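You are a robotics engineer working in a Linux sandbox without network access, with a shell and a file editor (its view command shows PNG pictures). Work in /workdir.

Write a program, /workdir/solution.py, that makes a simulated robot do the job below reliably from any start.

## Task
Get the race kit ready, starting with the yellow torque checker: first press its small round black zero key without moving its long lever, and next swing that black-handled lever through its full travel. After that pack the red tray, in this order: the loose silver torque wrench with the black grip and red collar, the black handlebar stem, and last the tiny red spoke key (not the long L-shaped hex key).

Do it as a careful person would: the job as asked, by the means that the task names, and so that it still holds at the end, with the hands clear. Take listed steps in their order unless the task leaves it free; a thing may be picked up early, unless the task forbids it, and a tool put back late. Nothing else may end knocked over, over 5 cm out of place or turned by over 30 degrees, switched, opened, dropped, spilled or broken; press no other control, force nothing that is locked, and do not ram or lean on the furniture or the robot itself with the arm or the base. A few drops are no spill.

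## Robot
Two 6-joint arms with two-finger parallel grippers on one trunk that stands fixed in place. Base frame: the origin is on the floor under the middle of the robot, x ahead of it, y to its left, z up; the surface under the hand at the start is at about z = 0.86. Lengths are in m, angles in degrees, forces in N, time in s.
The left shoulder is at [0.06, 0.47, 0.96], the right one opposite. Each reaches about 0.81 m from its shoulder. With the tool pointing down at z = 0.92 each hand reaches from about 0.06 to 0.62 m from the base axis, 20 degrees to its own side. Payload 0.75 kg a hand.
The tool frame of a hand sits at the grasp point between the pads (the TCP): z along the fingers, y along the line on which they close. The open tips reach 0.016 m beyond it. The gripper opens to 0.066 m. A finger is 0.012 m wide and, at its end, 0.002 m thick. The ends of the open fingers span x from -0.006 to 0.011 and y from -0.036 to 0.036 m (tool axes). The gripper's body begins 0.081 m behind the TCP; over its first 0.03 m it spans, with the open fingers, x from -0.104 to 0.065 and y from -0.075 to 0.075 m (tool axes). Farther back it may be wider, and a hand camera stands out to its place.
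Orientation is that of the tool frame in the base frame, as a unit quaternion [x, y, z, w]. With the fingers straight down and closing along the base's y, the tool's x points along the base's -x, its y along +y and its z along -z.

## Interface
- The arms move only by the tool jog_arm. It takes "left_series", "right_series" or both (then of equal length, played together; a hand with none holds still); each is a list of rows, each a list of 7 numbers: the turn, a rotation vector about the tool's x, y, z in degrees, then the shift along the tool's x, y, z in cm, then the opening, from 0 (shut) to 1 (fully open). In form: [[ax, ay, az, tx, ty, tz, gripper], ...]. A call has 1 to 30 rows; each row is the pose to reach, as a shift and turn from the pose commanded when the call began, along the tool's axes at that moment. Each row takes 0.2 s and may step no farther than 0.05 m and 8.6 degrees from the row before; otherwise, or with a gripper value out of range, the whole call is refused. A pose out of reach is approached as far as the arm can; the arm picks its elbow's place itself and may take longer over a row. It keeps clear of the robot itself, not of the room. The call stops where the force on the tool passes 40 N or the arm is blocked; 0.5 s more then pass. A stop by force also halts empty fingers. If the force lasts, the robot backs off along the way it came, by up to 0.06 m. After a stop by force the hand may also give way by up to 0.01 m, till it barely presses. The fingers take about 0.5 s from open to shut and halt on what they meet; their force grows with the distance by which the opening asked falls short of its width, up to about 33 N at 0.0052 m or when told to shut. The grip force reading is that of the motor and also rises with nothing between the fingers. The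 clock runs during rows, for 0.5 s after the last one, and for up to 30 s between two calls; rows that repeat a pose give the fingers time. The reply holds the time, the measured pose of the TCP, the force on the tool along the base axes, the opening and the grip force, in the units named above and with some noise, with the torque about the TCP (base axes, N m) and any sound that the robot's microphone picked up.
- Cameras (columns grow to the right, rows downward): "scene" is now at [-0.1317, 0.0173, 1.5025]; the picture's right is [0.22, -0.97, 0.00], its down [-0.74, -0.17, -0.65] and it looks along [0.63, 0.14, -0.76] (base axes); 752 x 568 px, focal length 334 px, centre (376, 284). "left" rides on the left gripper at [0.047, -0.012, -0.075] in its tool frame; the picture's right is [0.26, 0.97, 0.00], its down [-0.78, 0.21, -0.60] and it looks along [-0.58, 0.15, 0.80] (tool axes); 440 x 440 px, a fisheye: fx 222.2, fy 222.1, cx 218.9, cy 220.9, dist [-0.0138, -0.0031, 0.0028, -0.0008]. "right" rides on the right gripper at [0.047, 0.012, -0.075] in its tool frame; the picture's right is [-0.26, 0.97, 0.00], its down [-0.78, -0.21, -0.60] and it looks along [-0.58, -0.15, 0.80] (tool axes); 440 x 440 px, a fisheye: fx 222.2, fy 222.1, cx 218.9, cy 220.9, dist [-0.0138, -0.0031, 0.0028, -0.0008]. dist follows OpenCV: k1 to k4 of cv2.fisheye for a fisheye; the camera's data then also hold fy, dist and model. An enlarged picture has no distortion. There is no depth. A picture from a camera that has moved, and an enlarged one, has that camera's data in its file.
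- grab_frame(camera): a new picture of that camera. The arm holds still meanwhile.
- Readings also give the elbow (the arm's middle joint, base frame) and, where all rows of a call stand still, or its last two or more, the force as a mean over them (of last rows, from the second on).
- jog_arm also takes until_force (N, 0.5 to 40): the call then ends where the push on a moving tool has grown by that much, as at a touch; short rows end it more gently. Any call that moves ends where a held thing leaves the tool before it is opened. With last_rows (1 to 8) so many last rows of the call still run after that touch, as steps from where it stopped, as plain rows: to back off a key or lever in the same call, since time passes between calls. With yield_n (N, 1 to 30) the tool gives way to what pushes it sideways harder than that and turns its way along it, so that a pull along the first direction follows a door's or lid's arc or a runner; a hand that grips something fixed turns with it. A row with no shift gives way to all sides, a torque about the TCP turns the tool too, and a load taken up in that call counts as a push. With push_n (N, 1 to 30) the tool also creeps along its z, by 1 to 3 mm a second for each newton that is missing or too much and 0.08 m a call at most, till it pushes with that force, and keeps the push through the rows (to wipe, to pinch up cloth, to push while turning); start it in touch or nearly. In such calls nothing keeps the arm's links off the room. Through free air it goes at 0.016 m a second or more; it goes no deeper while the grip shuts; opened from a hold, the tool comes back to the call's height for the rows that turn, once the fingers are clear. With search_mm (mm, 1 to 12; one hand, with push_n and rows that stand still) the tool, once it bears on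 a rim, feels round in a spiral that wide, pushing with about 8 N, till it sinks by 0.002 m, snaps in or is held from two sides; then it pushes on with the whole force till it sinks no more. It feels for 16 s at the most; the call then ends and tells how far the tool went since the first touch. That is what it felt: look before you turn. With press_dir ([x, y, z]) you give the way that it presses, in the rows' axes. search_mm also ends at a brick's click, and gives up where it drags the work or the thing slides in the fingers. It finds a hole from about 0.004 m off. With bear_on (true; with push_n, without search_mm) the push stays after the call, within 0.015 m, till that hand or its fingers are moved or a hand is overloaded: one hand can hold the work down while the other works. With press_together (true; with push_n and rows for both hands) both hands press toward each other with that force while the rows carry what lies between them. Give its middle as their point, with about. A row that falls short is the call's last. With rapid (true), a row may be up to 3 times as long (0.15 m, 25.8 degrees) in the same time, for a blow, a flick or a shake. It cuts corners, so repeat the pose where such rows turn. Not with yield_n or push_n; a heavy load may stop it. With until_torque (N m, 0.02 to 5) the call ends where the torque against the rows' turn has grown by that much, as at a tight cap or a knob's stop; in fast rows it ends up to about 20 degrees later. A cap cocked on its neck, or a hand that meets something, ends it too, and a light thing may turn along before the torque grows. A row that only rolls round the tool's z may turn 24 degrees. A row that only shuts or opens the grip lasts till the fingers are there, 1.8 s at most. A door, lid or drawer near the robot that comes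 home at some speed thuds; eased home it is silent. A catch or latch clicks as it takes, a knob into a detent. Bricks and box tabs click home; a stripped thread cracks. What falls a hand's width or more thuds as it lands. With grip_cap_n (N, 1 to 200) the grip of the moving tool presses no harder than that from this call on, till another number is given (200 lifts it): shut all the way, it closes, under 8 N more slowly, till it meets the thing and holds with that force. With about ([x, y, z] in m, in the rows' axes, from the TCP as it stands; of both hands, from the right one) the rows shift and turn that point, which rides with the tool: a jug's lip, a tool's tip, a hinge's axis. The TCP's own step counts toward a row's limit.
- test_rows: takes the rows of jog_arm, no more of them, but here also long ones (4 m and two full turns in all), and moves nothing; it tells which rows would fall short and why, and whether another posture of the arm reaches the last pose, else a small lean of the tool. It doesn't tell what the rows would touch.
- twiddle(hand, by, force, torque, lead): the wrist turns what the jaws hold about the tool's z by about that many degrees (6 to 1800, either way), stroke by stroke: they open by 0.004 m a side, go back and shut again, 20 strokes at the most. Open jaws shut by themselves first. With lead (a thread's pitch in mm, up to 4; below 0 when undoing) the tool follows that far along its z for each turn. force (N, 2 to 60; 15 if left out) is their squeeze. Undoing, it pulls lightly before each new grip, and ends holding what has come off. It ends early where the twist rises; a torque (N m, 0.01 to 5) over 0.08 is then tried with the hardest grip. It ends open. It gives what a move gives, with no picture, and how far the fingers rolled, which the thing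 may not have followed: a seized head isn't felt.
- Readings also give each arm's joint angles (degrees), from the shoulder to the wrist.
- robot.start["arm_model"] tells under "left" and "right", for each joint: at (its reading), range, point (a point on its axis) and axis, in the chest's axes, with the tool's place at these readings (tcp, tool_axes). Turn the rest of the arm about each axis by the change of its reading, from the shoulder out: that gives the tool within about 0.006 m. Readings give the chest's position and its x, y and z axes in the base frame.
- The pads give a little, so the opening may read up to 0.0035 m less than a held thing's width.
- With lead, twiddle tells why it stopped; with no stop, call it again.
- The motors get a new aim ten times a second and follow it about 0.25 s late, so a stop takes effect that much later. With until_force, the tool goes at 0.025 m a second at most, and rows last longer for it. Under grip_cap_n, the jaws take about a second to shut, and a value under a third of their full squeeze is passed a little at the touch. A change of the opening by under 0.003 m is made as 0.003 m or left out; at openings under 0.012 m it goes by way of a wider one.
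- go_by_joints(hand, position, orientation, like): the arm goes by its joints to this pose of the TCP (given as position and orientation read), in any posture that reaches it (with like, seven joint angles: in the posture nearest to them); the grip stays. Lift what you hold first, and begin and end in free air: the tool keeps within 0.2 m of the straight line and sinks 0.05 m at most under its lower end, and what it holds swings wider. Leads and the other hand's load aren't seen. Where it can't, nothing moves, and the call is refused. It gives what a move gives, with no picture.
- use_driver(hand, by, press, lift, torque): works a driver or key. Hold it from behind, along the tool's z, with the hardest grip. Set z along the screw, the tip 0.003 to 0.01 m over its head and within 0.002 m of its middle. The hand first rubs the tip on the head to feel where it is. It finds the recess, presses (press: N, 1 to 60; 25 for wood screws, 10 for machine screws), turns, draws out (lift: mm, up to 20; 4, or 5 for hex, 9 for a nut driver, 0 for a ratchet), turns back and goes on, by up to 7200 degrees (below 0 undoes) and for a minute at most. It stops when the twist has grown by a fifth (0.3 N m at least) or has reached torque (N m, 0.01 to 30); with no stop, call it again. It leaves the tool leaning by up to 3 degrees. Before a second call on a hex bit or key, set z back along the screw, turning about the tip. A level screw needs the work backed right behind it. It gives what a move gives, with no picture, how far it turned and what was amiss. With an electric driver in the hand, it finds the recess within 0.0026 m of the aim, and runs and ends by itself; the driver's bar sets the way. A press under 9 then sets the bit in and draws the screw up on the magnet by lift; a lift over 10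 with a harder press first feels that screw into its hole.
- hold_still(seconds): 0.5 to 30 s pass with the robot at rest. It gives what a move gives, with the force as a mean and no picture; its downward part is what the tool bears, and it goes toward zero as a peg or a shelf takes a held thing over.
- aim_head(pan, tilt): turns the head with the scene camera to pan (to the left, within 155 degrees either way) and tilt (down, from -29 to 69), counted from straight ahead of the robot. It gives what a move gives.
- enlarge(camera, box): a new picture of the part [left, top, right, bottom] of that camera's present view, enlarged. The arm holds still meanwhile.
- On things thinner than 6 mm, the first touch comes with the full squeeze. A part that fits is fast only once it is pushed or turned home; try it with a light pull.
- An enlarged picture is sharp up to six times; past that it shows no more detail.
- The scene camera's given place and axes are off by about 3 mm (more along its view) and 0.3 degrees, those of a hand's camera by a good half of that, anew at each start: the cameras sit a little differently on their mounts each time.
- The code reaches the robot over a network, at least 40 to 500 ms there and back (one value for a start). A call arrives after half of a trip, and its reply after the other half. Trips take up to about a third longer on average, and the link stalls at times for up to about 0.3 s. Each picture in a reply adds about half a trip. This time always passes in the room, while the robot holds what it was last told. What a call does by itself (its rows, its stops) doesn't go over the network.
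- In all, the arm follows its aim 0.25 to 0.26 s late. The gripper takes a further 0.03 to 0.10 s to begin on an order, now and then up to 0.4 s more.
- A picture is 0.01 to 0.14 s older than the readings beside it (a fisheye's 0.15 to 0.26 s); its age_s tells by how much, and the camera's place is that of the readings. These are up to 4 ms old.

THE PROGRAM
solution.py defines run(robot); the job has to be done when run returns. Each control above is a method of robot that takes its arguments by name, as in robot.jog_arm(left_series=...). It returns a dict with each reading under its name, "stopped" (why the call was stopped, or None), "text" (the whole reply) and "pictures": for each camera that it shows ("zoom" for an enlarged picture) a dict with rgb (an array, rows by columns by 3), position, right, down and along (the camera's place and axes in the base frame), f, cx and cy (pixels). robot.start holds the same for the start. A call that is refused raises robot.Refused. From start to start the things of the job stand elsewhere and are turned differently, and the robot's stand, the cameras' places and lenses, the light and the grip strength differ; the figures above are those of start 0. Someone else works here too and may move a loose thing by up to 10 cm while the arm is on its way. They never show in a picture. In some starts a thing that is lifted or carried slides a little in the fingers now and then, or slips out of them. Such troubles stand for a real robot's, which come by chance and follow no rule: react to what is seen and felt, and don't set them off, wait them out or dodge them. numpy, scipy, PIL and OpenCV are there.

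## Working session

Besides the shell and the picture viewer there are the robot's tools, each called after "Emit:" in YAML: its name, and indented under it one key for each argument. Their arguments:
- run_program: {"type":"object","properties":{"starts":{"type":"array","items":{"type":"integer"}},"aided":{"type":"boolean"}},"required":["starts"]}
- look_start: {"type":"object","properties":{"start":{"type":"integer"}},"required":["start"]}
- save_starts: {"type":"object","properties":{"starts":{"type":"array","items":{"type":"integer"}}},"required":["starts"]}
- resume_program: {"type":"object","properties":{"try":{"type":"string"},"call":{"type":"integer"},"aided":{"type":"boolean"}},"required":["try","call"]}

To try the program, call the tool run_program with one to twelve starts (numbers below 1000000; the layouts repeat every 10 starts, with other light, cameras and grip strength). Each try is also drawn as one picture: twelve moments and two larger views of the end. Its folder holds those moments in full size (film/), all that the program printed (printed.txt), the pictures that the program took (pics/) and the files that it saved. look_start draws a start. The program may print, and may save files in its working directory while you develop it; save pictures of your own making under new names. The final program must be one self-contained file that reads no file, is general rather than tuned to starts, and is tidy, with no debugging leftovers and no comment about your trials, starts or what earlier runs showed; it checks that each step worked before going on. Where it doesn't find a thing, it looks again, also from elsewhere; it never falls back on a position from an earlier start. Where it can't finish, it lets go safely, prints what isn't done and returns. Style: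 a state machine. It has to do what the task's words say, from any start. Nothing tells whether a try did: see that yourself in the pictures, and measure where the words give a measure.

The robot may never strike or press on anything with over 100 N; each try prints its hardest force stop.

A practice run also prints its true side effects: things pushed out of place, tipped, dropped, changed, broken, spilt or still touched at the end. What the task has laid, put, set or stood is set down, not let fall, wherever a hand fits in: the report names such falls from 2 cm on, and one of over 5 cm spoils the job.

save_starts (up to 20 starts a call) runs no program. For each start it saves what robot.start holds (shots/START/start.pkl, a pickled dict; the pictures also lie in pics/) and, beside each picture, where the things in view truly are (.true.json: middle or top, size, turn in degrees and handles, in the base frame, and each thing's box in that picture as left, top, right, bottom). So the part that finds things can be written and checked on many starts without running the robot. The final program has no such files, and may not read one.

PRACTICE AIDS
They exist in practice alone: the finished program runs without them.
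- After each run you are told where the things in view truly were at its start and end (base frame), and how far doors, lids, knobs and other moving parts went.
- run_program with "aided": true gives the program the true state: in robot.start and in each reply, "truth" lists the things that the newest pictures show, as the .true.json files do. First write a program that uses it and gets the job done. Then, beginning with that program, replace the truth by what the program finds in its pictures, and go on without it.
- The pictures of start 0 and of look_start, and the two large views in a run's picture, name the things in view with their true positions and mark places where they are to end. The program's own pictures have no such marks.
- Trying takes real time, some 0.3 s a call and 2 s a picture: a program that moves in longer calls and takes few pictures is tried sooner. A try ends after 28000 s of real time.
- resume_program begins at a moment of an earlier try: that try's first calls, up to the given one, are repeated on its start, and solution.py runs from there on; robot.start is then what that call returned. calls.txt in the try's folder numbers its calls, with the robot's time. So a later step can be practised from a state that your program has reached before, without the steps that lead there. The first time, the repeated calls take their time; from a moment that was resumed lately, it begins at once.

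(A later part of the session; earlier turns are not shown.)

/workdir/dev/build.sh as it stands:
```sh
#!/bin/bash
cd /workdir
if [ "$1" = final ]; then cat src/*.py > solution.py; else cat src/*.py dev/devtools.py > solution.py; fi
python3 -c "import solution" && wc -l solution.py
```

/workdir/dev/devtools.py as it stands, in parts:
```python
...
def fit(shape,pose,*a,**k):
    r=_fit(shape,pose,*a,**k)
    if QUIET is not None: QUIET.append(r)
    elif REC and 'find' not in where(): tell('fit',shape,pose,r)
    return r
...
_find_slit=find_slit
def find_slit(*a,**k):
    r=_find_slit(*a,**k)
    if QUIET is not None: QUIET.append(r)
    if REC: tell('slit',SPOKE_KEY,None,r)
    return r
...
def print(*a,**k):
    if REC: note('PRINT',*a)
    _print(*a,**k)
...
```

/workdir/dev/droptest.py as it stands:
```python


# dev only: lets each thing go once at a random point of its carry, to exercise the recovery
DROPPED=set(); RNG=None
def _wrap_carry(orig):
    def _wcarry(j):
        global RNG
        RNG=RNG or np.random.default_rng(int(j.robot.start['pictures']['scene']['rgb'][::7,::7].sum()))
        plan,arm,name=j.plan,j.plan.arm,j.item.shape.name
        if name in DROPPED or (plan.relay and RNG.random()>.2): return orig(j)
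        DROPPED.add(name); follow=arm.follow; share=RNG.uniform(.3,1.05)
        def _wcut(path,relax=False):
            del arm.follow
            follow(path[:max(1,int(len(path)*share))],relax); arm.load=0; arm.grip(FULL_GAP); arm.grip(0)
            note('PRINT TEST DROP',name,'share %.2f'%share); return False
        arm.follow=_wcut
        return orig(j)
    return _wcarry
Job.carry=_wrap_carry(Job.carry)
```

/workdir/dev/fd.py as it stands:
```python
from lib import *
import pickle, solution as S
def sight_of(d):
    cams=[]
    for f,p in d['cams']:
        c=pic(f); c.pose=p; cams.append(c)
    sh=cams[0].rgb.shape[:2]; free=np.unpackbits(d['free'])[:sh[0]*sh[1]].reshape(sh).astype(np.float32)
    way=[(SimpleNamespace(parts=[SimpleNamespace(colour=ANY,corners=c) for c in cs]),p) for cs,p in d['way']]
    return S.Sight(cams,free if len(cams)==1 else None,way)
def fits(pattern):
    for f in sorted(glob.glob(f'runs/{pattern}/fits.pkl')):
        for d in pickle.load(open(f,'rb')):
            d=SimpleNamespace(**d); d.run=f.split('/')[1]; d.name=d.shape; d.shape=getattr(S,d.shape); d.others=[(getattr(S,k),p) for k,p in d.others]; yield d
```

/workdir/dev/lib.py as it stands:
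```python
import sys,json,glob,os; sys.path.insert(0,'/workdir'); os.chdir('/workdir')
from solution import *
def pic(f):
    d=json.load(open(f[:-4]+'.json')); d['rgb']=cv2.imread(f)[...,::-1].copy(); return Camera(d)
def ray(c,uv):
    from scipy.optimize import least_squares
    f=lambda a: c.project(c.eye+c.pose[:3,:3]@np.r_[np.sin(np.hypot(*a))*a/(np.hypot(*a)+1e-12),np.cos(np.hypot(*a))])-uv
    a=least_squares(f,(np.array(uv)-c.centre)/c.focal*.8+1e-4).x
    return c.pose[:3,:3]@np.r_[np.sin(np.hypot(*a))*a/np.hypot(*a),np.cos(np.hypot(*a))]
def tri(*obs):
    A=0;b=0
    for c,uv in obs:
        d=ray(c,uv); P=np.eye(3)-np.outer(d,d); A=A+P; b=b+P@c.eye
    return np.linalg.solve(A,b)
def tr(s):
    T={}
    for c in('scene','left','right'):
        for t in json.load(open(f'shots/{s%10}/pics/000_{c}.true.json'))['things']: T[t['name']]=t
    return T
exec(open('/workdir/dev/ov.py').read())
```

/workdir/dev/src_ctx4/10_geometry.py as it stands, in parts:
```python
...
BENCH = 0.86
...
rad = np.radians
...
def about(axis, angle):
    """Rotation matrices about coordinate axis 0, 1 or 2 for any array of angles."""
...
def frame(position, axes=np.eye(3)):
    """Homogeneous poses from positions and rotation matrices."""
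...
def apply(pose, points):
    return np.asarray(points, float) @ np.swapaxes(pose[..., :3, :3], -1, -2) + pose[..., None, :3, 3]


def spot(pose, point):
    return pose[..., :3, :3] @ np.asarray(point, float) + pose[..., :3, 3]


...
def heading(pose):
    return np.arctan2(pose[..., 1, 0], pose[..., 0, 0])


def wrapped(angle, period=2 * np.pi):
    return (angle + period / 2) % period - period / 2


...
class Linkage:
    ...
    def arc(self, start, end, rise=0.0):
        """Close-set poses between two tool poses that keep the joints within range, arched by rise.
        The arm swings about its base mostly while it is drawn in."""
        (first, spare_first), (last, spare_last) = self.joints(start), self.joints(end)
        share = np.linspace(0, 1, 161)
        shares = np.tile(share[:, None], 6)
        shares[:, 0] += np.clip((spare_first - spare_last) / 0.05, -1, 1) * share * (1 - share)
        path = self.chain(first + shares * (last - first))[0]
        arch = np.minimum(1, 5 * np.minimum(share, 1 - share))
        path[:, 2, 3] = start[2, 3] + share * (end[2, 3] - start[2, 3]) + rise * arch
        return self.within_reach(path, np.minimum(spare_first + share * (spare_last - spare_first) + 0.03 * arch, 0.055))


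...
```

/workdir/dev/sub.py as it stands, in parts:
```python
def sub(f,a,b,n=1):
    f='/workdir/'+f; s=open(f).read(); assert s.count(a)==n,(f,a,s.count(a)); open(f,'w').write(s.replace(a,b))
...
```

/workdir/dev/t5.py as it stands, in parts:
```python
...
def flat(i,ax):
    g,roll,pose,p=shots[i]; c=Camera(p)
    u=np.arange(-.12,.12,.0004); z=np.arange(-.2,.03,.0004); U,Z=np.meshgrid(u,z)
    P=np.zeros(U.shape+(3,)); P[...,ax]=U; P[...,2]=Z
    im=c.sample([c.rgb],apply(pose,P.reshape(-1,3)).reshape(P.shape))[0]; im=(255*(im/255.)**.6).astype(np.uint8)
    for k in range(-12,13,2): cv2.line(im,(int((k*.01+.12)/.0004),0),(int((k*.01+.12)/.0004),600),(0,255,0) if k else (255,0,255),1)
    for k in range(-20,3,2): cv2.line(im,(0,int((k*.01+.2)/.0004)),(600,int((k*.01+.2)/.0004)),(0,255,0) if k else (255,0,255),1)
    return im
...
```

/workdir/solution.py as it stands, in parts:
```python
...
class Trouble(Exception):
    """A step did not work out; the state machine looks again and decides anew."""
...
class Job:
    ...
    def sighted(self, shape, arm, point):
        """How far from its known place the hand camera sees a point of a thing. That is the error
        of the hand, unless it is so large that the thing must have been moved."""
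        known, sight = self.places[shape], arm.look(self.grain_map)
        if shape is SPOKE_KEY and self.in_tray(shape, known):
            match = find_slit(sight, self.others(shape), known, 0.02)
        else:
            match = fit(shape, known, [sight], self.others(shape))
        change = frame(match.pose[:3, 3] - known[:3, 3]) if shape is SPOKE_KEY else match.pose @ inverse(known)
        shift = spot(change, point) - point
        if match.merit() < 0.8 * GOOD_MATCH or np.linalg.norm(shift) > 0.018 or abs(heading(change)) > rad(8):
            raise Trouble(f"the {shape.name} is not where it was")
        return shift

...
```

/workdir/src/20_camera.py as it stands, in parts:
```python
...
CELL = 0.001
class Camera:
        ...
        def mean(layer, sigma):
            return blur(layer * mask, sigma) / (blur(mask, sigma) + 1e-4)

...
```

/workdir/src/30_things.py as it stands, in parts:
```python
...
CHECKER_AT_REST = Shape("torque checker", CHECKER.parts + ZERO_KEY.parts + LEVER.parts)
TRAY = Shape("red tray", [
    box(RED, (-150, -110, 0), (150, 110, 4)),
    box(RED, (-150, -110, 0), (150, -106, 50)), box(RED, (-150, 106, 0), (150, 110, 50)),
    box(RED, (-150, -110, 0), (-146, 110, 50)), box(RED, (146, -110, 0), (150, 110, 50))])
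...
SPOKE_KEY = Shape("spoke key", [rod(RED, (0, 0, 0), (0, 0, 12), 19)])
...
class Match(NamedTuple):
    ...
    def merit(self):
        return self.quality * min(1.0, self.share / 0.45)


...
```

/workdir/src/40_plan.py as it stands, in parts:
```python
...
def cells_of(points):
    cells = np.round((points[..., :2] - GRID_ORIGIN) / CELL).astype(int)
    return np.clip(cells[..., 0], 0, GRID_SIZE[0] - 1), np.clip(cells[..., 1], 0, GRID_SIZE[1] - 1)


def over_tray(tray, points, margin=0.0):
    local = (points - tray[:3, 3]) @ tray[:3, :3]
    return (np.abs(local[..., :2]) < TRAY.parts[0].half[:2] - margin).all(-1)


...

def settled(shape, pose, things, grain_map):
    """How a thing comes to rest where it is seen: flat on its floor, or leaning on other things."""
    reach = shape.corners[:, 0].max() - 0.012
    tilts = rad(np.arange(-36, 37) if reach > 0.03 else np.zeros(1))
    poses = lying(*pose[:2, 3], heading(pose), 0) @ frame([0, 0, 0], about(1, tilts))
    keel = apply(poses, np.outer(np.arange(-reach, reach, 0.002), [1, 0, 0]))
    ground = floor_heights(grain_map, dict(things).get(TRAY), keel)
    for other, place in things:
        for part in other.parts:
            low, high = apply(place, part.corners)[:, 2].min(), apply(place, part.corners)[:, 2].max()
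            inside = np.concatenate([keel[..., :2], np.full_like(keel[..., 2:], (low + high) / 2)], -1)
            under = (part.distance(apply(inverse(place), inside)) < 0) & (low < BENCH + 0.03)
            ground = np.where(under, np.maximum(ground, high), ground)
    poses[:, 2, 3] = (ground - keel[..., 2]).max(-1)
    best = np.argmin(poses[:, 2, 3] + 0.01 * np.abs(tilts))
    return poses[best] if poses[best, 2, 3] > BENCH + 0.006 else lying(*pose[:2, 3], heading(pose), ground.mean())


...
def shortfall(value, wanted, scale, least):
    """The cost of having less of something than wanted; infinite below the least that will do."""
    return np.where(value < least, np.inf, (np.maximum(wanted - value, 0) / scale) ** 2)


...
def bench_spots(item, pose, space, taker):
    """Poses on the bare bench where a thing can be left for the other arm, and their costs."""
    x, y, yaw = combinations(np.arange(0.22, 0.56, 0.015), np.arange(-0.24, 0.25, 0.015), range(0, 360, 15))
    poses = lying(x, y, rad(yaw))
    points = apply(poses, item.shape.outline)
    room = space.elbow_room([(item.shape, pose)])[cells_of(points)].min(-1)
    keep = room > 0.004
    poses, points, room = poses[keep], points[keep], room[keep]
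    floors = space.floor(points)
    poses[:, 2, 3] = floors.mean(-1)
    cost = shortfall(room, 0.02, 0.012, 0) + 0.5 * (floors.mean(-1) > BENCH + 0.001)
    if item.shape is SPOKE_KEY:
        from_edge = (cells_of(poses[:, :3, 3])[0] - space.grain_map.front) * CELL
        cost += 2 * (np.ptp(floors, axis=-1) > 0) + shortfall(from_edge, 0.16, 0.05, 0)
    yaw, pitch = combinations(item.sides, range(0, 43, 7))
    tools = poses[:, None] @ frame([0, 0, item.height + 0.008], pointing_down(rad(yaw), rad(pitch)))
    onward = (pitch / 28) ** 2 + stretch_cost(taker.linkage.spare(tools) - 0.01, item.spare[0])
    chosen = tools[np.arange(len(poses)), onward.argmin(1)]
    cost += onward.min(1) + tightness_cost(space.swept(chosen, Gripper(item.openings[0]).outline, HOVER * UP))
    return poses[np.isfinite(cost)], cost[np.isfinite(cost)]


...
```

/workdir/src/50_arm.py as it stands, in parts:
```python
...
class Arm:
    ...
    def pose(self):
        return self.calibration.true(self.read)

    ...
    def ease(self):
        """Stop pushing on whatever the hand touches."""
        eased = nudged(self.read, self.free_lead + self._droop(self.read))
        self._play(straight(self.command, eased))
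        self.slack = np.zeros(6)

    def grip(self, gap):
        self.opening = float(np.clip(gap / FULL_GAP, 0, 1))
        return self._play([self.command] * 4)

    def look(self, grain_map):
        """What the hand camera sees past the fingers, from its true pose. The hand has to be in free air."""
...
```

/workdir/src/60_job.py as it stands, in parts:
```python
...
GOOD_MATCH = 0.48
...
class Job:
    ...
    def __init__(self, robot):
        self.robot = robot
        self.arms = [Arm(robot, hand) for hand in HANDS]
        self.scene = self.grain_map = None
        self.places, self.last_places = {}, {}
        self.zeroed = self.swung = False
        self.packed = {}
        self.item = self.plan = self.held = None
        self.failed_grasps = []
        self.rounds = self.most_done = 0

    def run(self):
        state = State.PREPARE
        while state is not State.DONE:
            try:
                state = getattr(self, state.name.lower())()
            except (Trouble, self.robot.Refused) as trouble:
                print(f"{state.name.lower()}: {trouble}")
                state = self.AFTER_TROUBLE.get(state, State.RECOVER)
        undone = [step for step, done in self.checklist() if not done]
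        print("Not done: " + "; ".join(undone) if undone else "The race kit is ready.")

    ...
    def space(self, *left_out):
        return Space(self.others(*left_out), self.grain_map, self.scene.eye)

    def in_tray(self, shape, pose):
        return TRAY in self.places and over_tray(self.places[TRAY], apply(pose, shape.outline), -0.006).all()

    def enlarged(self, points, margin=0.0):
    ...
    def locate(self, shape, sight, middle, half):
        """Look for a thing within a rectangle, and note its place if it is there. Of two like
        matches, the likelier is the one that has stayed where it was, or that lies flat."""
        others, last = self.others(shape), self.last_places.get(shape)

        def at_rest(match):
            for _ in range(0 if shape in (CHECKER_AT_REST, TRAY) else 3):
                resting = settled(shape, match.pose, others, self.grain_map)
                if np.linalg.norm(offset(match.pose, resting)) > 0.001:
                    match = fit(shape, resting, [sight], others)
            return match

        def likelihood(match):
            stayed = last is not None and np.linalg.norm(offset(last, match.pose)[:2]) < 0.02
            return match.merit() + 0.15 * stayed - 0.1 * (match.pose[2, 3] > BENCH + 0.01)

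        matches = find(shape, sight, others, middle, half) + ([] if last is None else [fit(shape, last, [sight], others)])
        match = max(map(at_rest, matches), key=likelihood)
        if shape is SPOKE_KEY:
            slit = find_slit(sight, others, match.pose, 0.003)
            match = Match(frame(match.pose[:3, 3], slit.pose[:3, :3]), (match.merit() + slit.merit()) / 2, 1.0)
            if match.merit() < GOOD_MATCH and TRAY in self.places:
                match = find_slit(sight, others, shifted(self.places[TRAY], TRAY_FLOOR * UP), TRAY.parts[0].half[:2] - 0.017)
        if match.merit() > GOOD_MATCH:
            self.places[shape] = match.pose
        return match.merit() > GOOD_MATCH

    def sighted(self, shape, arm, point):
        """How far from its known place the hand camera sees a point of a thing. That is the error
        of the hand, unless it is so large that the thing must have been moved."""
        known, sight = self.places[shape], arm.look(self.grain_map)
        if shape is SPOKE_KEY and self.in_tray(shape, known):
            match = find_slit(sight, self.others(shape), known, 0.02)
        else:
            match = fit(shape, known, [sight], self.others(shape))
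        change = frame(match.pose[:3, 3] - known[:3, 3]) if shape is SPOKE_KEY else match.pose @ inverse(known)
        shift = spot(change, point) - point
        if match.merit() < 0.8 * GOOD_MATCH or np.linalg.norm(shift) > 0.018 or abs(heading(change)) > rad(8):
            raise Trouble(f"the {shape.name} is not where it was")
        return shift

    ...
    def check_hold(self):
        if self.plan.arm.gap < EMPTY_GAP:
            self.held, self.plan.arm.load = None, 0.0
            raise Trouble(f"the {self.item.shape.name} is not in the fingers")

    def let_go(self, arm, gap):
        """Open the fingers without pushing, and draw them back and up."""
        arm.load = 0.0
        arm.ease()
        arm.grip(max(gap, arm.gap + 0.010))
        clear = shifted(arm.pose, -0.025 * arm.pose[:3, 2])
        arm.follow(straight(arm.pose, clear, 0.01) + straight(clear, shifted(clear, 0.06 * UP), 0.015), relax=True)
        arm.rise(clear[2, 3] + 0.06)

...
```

```bash
cd /workdir/dev && cat p1.py sub.py | cut -c1-240; grep -E "#(14[4-9]|15[0-9]) " ../runs/014_start61/log.txt | cut -c1-170 | head -14
```

```text
from lib import *
import pickle,time
class R: pass
def world(L):
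    T=tr(L); r=R(); r.start=pickle.load(open(f'shots/{L}/start.pkl','rb')); arms=[Arm(r,h) for h in HANDS]
    pv=T['torque checker lever']['pivot']; P={CHECKER_AT_REST:lying(pv[0],pv[1],0)}
    for sh,n in((TRAY,'red race tray'),(WRENCH,'torque wrench'),(STEM,'stem'),(SPOKE_KEY,'spoke key')):
        P[sh]=lying(*T[n]['centre'][:2],rad(T[n]['yaw']))
    return arms,P,T
def fake(P,T):
    g=R(); g.points=grid_points(); c=np.array(T['microfibre cloth']['centre']); pv=P[CHECKER_AT_REST][:3,3]
    g.cloth=(np.abs(g.points[...,:2]-c[:2])<.076).all(-1)
    g.bare=(g.points[...,0]>pv[0]-.325)&(g.points[...,0]<pv[0]+.1)&(np.abs(g.points[...,1]-pv[1]+.35)>.01)
    eye=np.array([-.128,0,1.505]); b=g.bare.astype(np.uint8)
    for sh,p in P.items():
        for part in sh.parts:
            rays=apply(p,part.corners)-eye; flat=eye+rays*(BENCH-eye[2])/rays[:,2:]
            cv2.fillConvexPoly(b,cv2.convexHull(np.stack(cells_of(flat)[::-1],-1).astype(np.int32)),0)
    g.bare=b>0; g.front=int((pv[0]-.325-.12)*1000); return g,eye
def ang(t):
    z=t[:3,2]; return 'tilt%.0f roll%.0f'%(np.degrees(np.arccos(-z[2])),np.degrees(np.arcsin(t[2,1])))
if __name__=='__main__':
  for L in map(int,sys.argv[1:]):
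    arms,P,T=world(L)
    for i,item in enumerate(ITEMS):
        for k in range(3):
            t0=time.time(); g,eye=fake(P,T); sp=Space([(s,p) for s,p in P.items() if s is not item.shape],g,eye)
            pl=plan_move(item,P[item.shape],arms,sp,[])
            if pl is None: print(L,item.shape.name,'NO PLAN'); break
            a=pl.arm; put=pl.goal@pl.grip
            print(L,item.shape.name[-6:],a.hand[0],'relay' if pl.relay else 'tray ','cost %.1f'%pl.cost,ang(pl.tool),'open %.0f'%(pl.opening*1e3),'spare %.0f/%.0f -> %.0f/%.0f'%tuple(1e3*a.linkage.spare(x) for x in(pl.tool,shifted(pl.tool,p
              'room %.0f -> %.0f'%(1e3*sp.swept(pl.tool,Gripper(pl.opening).outline,pl.way_in),1e3*sp.swept(put,Gripper(item.release).outline,HOVER*UP)),'goal',(pl.goal[:2,3]*1e3).round(),'%.0f'%np.degrees(heading(pl.goal)),'out',(pl.way_ou
            P[item.shape]=pl.goal
            if not pl.relay: break
def sub(f,a,b,n=1):
    f='/workdir/'+f; s=open(f).read(); assert s.count(a)==n,(f,a,s.count(a)); open(f,'w').write(s.replace(a,b))
G,C,T,P,A,J='src/10_geometry.py','src/20_camera.py','src/30_things.py','src/40_plan.py','src/50_arm.py','src/60_job.py'
#144 t204 grasp/descend/move l n1 pos [281.3 -57.1 891.3] err [-0.1 0.7 1.1] lag [0.2 3.5 3.6] F [-7. 16.8 1.6] gap 46.1 spare 95 
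#145 t204 grasp/descend/move l n1 pos [281.9 -58.5 887.6] err [0.5 0.1 -0.7] lag [0.7 3.6 2.8] F [-6.9 13.6 1.9] gap 46.1 spare 94 
#146 t205 grasp/descend/move l n1 pos [281.7 -61.5 885.3] err [0.3 -1.3 0.6] lag [1.1 2.2 3.3] F [-7.6 16.7 0.2] gap 46.1 spare 92 
#147 t206 grasp/ease l n1 pos [282.1 -62.6 885.3] lag [0.5 0.3 -6.6] F [6.5 -11.7 1.5] gap 46.1 spare 91 
#148 t207 grasp/grip l n4 pos [282.3 -61.9 884.9] lag [0.8 1. -7.] F [3.1 -5.7 0.] gap 15.4 spare 91 
#149 t209 grasp/move l n7 pos [281.7 -60.1 953.4] err [0.3 0.1 -6.3] lag [-1.7 1.8 -33.3] F [1.1 -3.9 -13.] gap 15.4 spare 69 
#151 look matched shift [0. 0. 0.2] [-0. -0. 0.]
#152 fit red tray [368. 204.6 860.] yaw 0.3 tilt 0.0 q0.97 v0.57 moved [0. 0.7 0.] [0. 0. -0.2] truth err [8. 4.6 0.] yaw 0.0 tilt 0
#152 fit wrench [282.5 -57.2 929.6] yaw 90.1 tilt 1.1 q0.80 v0.75 moved [-0. 0.6 -1.8] [-0.3 -0. 0.] truth err [8.5 2.6 -3.9] yaw 90.0 tilt 2
#152 goal (array([368., 252.]), '177') held [11.8 -0. 21.8] true in hand [2.9 -8.5 7.8] swivel left 0.0
#153 t215 carry/go l n8 pos [322.6 79.8 974.6] err [-3.4 0.1 0.2] lag [-2.3 -0.6 -18.5] F [10.5 -18.2 -2.7] gap 15.4 spare 150 
#154 t217 carry/go/grip l n4 pos [322.8 80.8 980.9] lag [-2.1 0.4 -12.3] F [5.9 -10.7 -1.8] gap 65.9 spare 151 
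#155 t218 carry/go/grip l n4 pos [323.6 80.8 982.2] lag [-1.3 0.3 -11.1] F [4.8 -5.4 -4.] gap 0.0 spare 151 
#156 t223 survey/park/go l n17 pos [218.6 499.3 1116.8] err [-1.4 -0.7 -3.2] lag [1.8 0.7 -5.5] F [3.3 0. -6.5] gap 0.0 spare 216 
```

```bash
cd /workdir/dev && cp -r ../src src_ctx5 && cat > ed.py <<'E'
from sub import *
sub(G,'''        The arm swings about its base mostly while it is drawn in."""''','''        The arm swings about its base mostly while it is drawn in, but does not bow back towards the bench's edge."""''')
sub(G,'''        path[:, 2, 3] = start[2, 3] + share * (end[2, 3] - start[2, 3]) + rise * arch
''','''        line = np.linspace(start[:3, 3], end[:3, 3], len(share))
        path[:, 0, 3], path[:, 2, 3] = np.maximum(path[:, 0, 3], line[:, 0]), line[:, 2] + rise * arch
''')
sub(P,'''    cost = shortfall(room, 0.02, 0.012, 0) + 0.5 * (floors.mean(-1) > BENCH + 0.001)
    if item.shape is SPOKE_KEY:
        from_edge = (cells_of(poses[:, :3, 3])[0] - space.grain_map.front) * CELL
        cost += 2 * (np.ptp(floors, axis=-1) > 0) + shortfall(from_edge, 0.16, 0.05, 0)
''','''    from_edge = (cells_of(poses[:, :3, 3])[0] - space.grain_map.front) * CELL
    cost = shortfall(room, 0.02, 0.012, 0) + 0.5 * (floors.mean(-1) > BENCH + 0.001) + shortfall(from_edge, 0.16, 0.05, 0)
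    if item.shape is SPOKE_KEY:
        cost += 2 * (np.ptp(floors, axis=-1) > 0)
''')
E
python3 p1.py 0 1 2 3 4 5 6 7 8 9 2>&1 | grep wrench | sed 's/ out .*//' > /tmp/before.txt; python3 ed.py; ./build.sh final; python3 p1.py 0 1 2 3 4 5 6 7 8 9 2>&1 | grep wrench | sed 's/ out .*//' > /tmp/after.txt; cat /tmp/before.txt; echo; cat /tmp/after.txt
```

```text
1666 solution.py
0 wrench r relay cost 6.2 tilt0 roll0 open 46 spare 167/141 -> 111/87 room 45 -> 37 goal [310. -60.] 105
0 wrench l tray  cost 3.5 tilt24 roll0 open 46 spare 89/99 -> 276/244 room 35 -> 17 goal [360. 248.] 180
1 wrench r relay cost 6.1 tilt0 roll0 open 46 spare 175/148 -> 125/101 room 31 -> 45 goal [280. -60.] 90
1 wrench l tray  cost 3.4 tilt24 roll0 open 46 spare 95/74 -> 276/244 room 45 -> 17 goal [360. 248.] 180
2 wrench r relay cost 6.6 tilt0 roll0 open 46 spare 190/163 -> 99/76 room 45 -> 45 goal [325. -60.] -90
2 wrench l tray  cost 4.0 tilt24 roll0 open 46 spare 84/90 -> 249/219 room 45 -> 17 goal [410. 248.] 0
3 wrench r relay cost 6.1 tilt0 roll0 open 46 spare 218/189 -> 125/101 room 45 -> 45 goal [280. -60.] 90
3 wrench l tray  cost 3.4 tilt24 roll0 open 46 spare 95/75 -> 276/244 room 45 -> 17 goal [360. 248.] 180
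4 wrench r relay cost 6.1 tilt0 roll0 open 46 spare 254/222 -> 125/101 room 45 -> 45 goal [280. -60.] 90
4 wrench l tray  cost 3.4 tilt24 roll0 open 46 spare 95/74 -> 276/244 room 45 -> 17 goal [360. 248.] 180
5 wrench r relay cost 6.5 tilt0 roll0 open 46 spare 221/191 -> 147/122 room 45 -> 45 goal [280. -90.] -90
5 wrench l tray  cost 3.4 tilt32 roll0 open 46 spare 98/79 -> 250/223 room 41 -> 18 goal [376. 209.] -86
6 wrench r relay cost 6.2 tilt0 roll0 open 46 spare 157/132 -> 122/98 room 43 -> 45 goal [280. -60.] -90
6 wrench l tray  cost 3.3 tilt24 roll0 open 46 spare 99/78 -> 279/247 room 45 -> 17 goal [360. 248.] 0
7 wrench r relay cost 6.2 tilt0 roll0 open 46 spare 193/166 -> 122/98 room 16 -> 45 goal [280. -60.] -90
7 wrench l tray  cost 3.3 tilt24 roll0 open 46 spare 99/78 -> 279/246 room 45 -> 17 goal [360. 248.] 0
8 wrench r tray  cost 7.4 tilt40 roll-2 open 46 spare 274/250 -> 56/41 room 43 -> 11 goal [334. 144.] 89
9 wrench r relay cost 5.6 tilt0 roll0 open 46 spare 196/169 -> 99/76 room 45 -> 45 goal [280. -30.] 90
9 wrench l tray  cost 2.6 tilt16 roll0 open 46 spare 95/73 -> 285/250 room 45 -> 24 goal [344. 281.] -179

0 wrench r relay cost 7.2 tilt0 roll0 open 46 spare 165/140 -> 92/70 room 42 -> 26 goal [325. -45.] 120
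0 wrench l tray  cost 3.1 tilt24 roll0 open 46 spare 97/76 -> 276/244 room 26 -> 17 goal [360. 248.] 180
1 wrench r relay cost 7.1 tilt0 roll0 open 46 spare 177/150 -> 92/70 room 31 -> 45 goal [325. -45.] 120
1 wrench l tray  cost 3.1 tilt24 roll0 open 46 spare 97/76 -> 276/244 room 45 -> 17 goal [360. 248.] 180
2 wrench r relay cost 7.6 tilt9 roll-4 open 46 spare 220/190 -> 81/58 room 45 -> 45 goal [385. -45.] -60
2 wrench l tray  cost 3.8 tilt32 roll0 open 46 spare 100/81 -> 263/235 room 31 -> 16 goal [410. 248.] 3
3 wrench r relay cost 6.5 tilt2 roll2 open 46 spare 226/196 -> 91/68 room 45 -> 45 goal [340. -45.] 120
3 wrench l tray  cost 3.3 tilt24 roll0 open 46 spare 90/101 -> 276/244 room 45 -> 17 goal [360. 248.] 180
4 wrench r relay cost 7.0 tilt0 roll0 open 46 spare 256/224 -> 98/75 room 45 -> 27 goal [340. -60.] 105
4 wrench l tray  cost 3.9 tilt28 roll0 open 46 spare 89/105 -> 287/255 room 29 -> 15 goal [360. 248.] 180
5 wrench r relay cost 8.0 tilt0 roll0 open 46 spare 221/191 -> 124/100 room 45 -> 18 goal [325. -90.] -90
5 wrench l tray  cost 4.2 tilt36 roll0 open 46 spare 95/77 -> 261/235 room 25 -> 18 goal [376. 209.] -86
6 wrench r relay cost 6.7 tilt4 roll0 open 46 spare 149/124 -> 89/66 room 41 -> 32 goal [340. -45.] 120
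6 wrench l tray  cost 3.3 tilt24 roll0 open 46 spare 90/101 -> 276/244 room 24 -> 17 goal [360. 248.] 180
7 wrench r relay cost 6.8 tilt4 roll0 open 46 spare 184/157 -> 89/66 room 15 -> 40 goal [340. -45.] 120
7 wrench l tray  cost 3.3 tilt24 roll0 open 46 spare 90/101 -> 276/244 room 45 -> 17 goal [360. 248.] 180
8 wrench r tray  cost 7.4 tilt40 roll-2 open 46 spare 274/250 -> 56/41 room 43 -> 11 goal [334. 144.] 89
9 wrench r relay cost 6.2 tilt12 roll-2 open 46 spare 218/189 -> 84/62 room 45 -> 34 goal [355. -15.] 105
9 wrench l tray  cost 3.0 tilt20 roll0 open 46 spare 91/94 -> 296/261 room 36 -> 23 goal [344. 281.] -179
```

```bash
cd /workdir/dev && cat > ed.py <<'E'
from sub import *
sub(T,'''def find_slit(''','''def fit_in_depth(shape, pose, sights, others):
    """The best match of a long thing to two sights, where either end may be propped up on something.
    pose is where the first sight alone would put it."""
    ends = apply(pose, shape.middle + np.outer([-1, 1], [shape.radius, 0, 0]))
    rays = (sights[0].eye - ends) / (sights[0].eye - ends)[:, 2:]
    matches = []
    for heights in np.array([[0, 0], [0, 1], [1, 0], [1, 1]]) * TRAY.corners[:, 2].max():
        tail, head = ends + rays * (BENCH + shape.middle[2] + heights - ends[:, 2])[:, None]
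        x, y, z = head - tail
        pivot = frame((tail + head) / 2, about(2, np.arctan2(y, x)) @ about(1, -np.arctan2(z, np.hypot(x, y))))
        matches.append(fit(shape, pivot @ frame(-shape.middle), sights, others, (0, 1, 2, 4, 5), pivot))
    return max(matches, key=lambda match: match.merit() - 3 * abs(match.pose[2, 3] - BENCH))


def find_slit(''')
sub(J,'''        self.places, self.last_places = {}, {}
''','''        self.places, self.last_places, self.close_ups = {}, {}, {}
''')
sub(J,'''        return TRAY in self.places and over_tray(self.places[TRAY], apply(pose, shape.outline), -0.006).all()
''','''        return lies_flat(pose) and over_tray(self.places[TRAY], apply(pose, shape.outline), -0.006).all()
''')
sub(J,'''- 0.1 * (match.pose[2, 3] > BENCH + 0.01)
''','''+ 0.1 * lies_flat(match.pose)
''')
sub(J,'''        matches, the likelier is the one that has stayed where it was, or that lies flat."""''',
'''        matches, the likelier is the one that has stayed where it was, or that lies flat. An earlier
        close-up tells whether it is propped up."""''')
sub(J,'''        if match.merit() > GOOD_MATCH:
            self.places[shape] = match.pose
''','''        elif shape in self.close_ups and shape is not CHECKER_AT_REST:
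            propped = fit_in_depth(shape, match.pose, [sight, self.close_ups[shape]], others)
            if propped.merit() > 1.1 * GOOD_MATCH and not lies_flat(propped.pose):
                match = propped
        if match.merit() > GOOD_MATCH:
            self.places[shape] = match.pose
''')
sub(J,'''        known, sight = self.places[shape], arm.look(self.grain_map)
''','''        known, sight = self.places[shape], arm.look(self.grain_map)
        self.close_ups[shape] = sight
''')
sub(J,'''        arm.ease()
        arm.grip(0)
        self.check_hold()
''','''        arm.ease()
        arm.grip(0)
        del self.close_ups[shape]
        self.check_hold()
''')
sub(J,'''except (Trouble, self.robot.Refused) as trouble:''','''except (Trouble, self.robot.Refused, ValueError, cv2.error) as trouble:''')
sub(P,'''def settled(''','''def lies_flat(pose):
    return pose[2, 3] < BENCH + 0.012


def settled(''')
E
python3 ed.py && ./build.sh && cat > s2.py <<'E'
from fd import *
N={'WRENCH':'torque wrench','STEM':'stem'}
for run in sys.argv[1:]:
    F=list(fits(run)); 
    for d in F:
        if d.name not in N or 'sighted' not in d.where: continue
        t=d.truth[N[d.name]]; head=[h for h in F if h.k<=d.k and h.name==d.name and 'locate' in h.where]
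        if not head: continue
        hs,ns=sight_of(head[-1].sights[0]),sight_of(d.sights[0])
        m=S.fit_in_depth(d.shape,d.pose,[hs,ns],d.others)
        print(run[-2:],d.k,d.name[:3],'tilt',t['tilt'],'q%.2f'%m.merit(),'flat' if lies_flat(m.pose) else 'PROP',((spot(m.pose,d.shape.middle)-t['centre'])*1e3).round(),'dyaw %.0f pitch %.0f'%(np.degrees(wrapped(heading(m.pose)-rad(t['yaw']),np.pi)),np.degrees(np.arcsin(m.pose[2,0]))))
E
python3 s2.py 014_start78 014_start69
```

```text
1800 solution.py
78 89 WRE tilt 0 q0.71 flat [-2. -5. -1.] dyaw 0 pitch -0
78 95 WRE tilt 0 q0.75 flat [-1. -5. -2.] dyaw 0 pitch 0
78 118 WRE tilt 10 q0.65 PROP [-2. -4. -1.] dyaw 0 pitch -10
78 129 WRE tilt 10 q0.65 PROP [-21.  -9.  25.] dyaw 14 pitch 8
78 140 WRE tilt 10 q0.65 PROP [-1. -5. -1.] dyaw -0 pitch -10
78 151 STE tilt 0 q0.91 flat [-0. -4.  0.] dyaw 0 pitch 1
78 157 STE tilt 0 q0.92 flat [ 1. -4. -2.] dyaw -1 pitch -1
78 183 STE tilt 25 q0.87 PROP [ 1. -3. -7.] dyaw 0 pitch 22
78 190 STE tilt 25 q0.85 PROP [ 1. -3. -5.] dyaw 0 pitch 22
69 91 WRE tilt 0 q0.66 flat [-1. -1. -1.] dyaw -0 pitch 0
69 97 WRE tilt 0 q0.80 flat [-1. -1. -1.] dyaw -0 pitch 0
69 134 WRE tilt 0 q0.77 flat [-1.  0. -2.] dyaw -1 pitch -1
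69 140 WRE tilt 0 q0.79 flat [-1.  1. -2.] dyaw -1 pitch -1
69 165 WRE tilt 14 q0.85 PROP [-2.  1.  0.] dyaw -0 pitch 11
69 171 WRE tilt 14 q0.84 PROP [-2.  0. -1.] dyaw -0 pitch 11
69 230 STE tilt 0 q0.90 flat [-1. -0.  1.] dyaw 0 pitch -2
69 237 STE tilt 0 q0.79 PROP [12.  1. 15.] dyaw 0 pitch -0
69 249 STE tilt 0 q0.87 flat [ 0.  1. -1.] dyaw -0 pitch -1
69 256 STE tilt 0 q0.87 flat [ 0.  1. -1.] dyaw -0 pitch -1
69 281 STE tilt 88 q0.80 PROP [-2. -0.  2.] dyaw -0 pitch -20
69 290 STE tilt 88 q0.78 PROP [-5.  1.  2.] dyaw -1 pitch -19
69 302 STE tilt 88 q0.74 PROP [-5.  2.  1.] dyaw -0 pitch -18
69 310 STE tilt 88 q0.74 PROP [-4.  1.  2.] dyaw -1 pitch -19
69 321 STE tilt 88 q0.83 PROP [-3. -0.  4.] dyaw 0 pitch -17
69 327 STE tilt 88 q0.84 PROP [ 2. -1.  1.] dyaw -3 pitch -23
```

```bash
cd /workdir/dev && cat > ed.py <<'E'
from sub import *
sub(T,'''match.merit() - 3 * abs(match.pose[2, 3] - BENCH))''','''match.merit() - 3 * abs(apply(match.pose, shape.corners)[:, 2].min() - BENCH))''')
sub(J,'''[sight, self.close_ups[shape]]''','''[sight, self.close_ups.pop(shape)]''')
sub(J,'''        known, sight = self.places[shape], arm.look(self.grain_map)
        self.close_ups[shape] = sight
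''','''        known, sight = self.places[shape], arm.look(self.grain_map)
''')
sub(J,'''            raise Trouble(f"the {shape.name} is not where it was")
''','''            self.close_ups[shape] = sight
            raise Trouble(f"the {shape.name} is not where it was")
''')
sub(J,'''        del self.close_ups[shape]
''','')
E
python3 ed.py && ./build.sh && python3 s2.py 014_start78 | grep PROP; cd ..; cat dev/droptest.py >> solution.py
```

```text
1799 solution.py
78 118 WRE tilt 10 q0.65 PROP [-2. -4. -1.] dyaw 0 pitch -10
78 129 WRE tilt 10 q0.58 PROP [-3. -5.  2.] dyaw 1 pitch -10
78 140 WRE tilt 10 q0.65 PROP [-1. -5. -1.] dyaw -0 pitch -10
78 183 STE tilt 25 q0.87 PROP [ 1. -3. -7.] dyaw 0 pitch 22
78 190 STE tilt 25 q0.85 PROP [ 0. -3. -3.] dyaw -0 pitch 24
```

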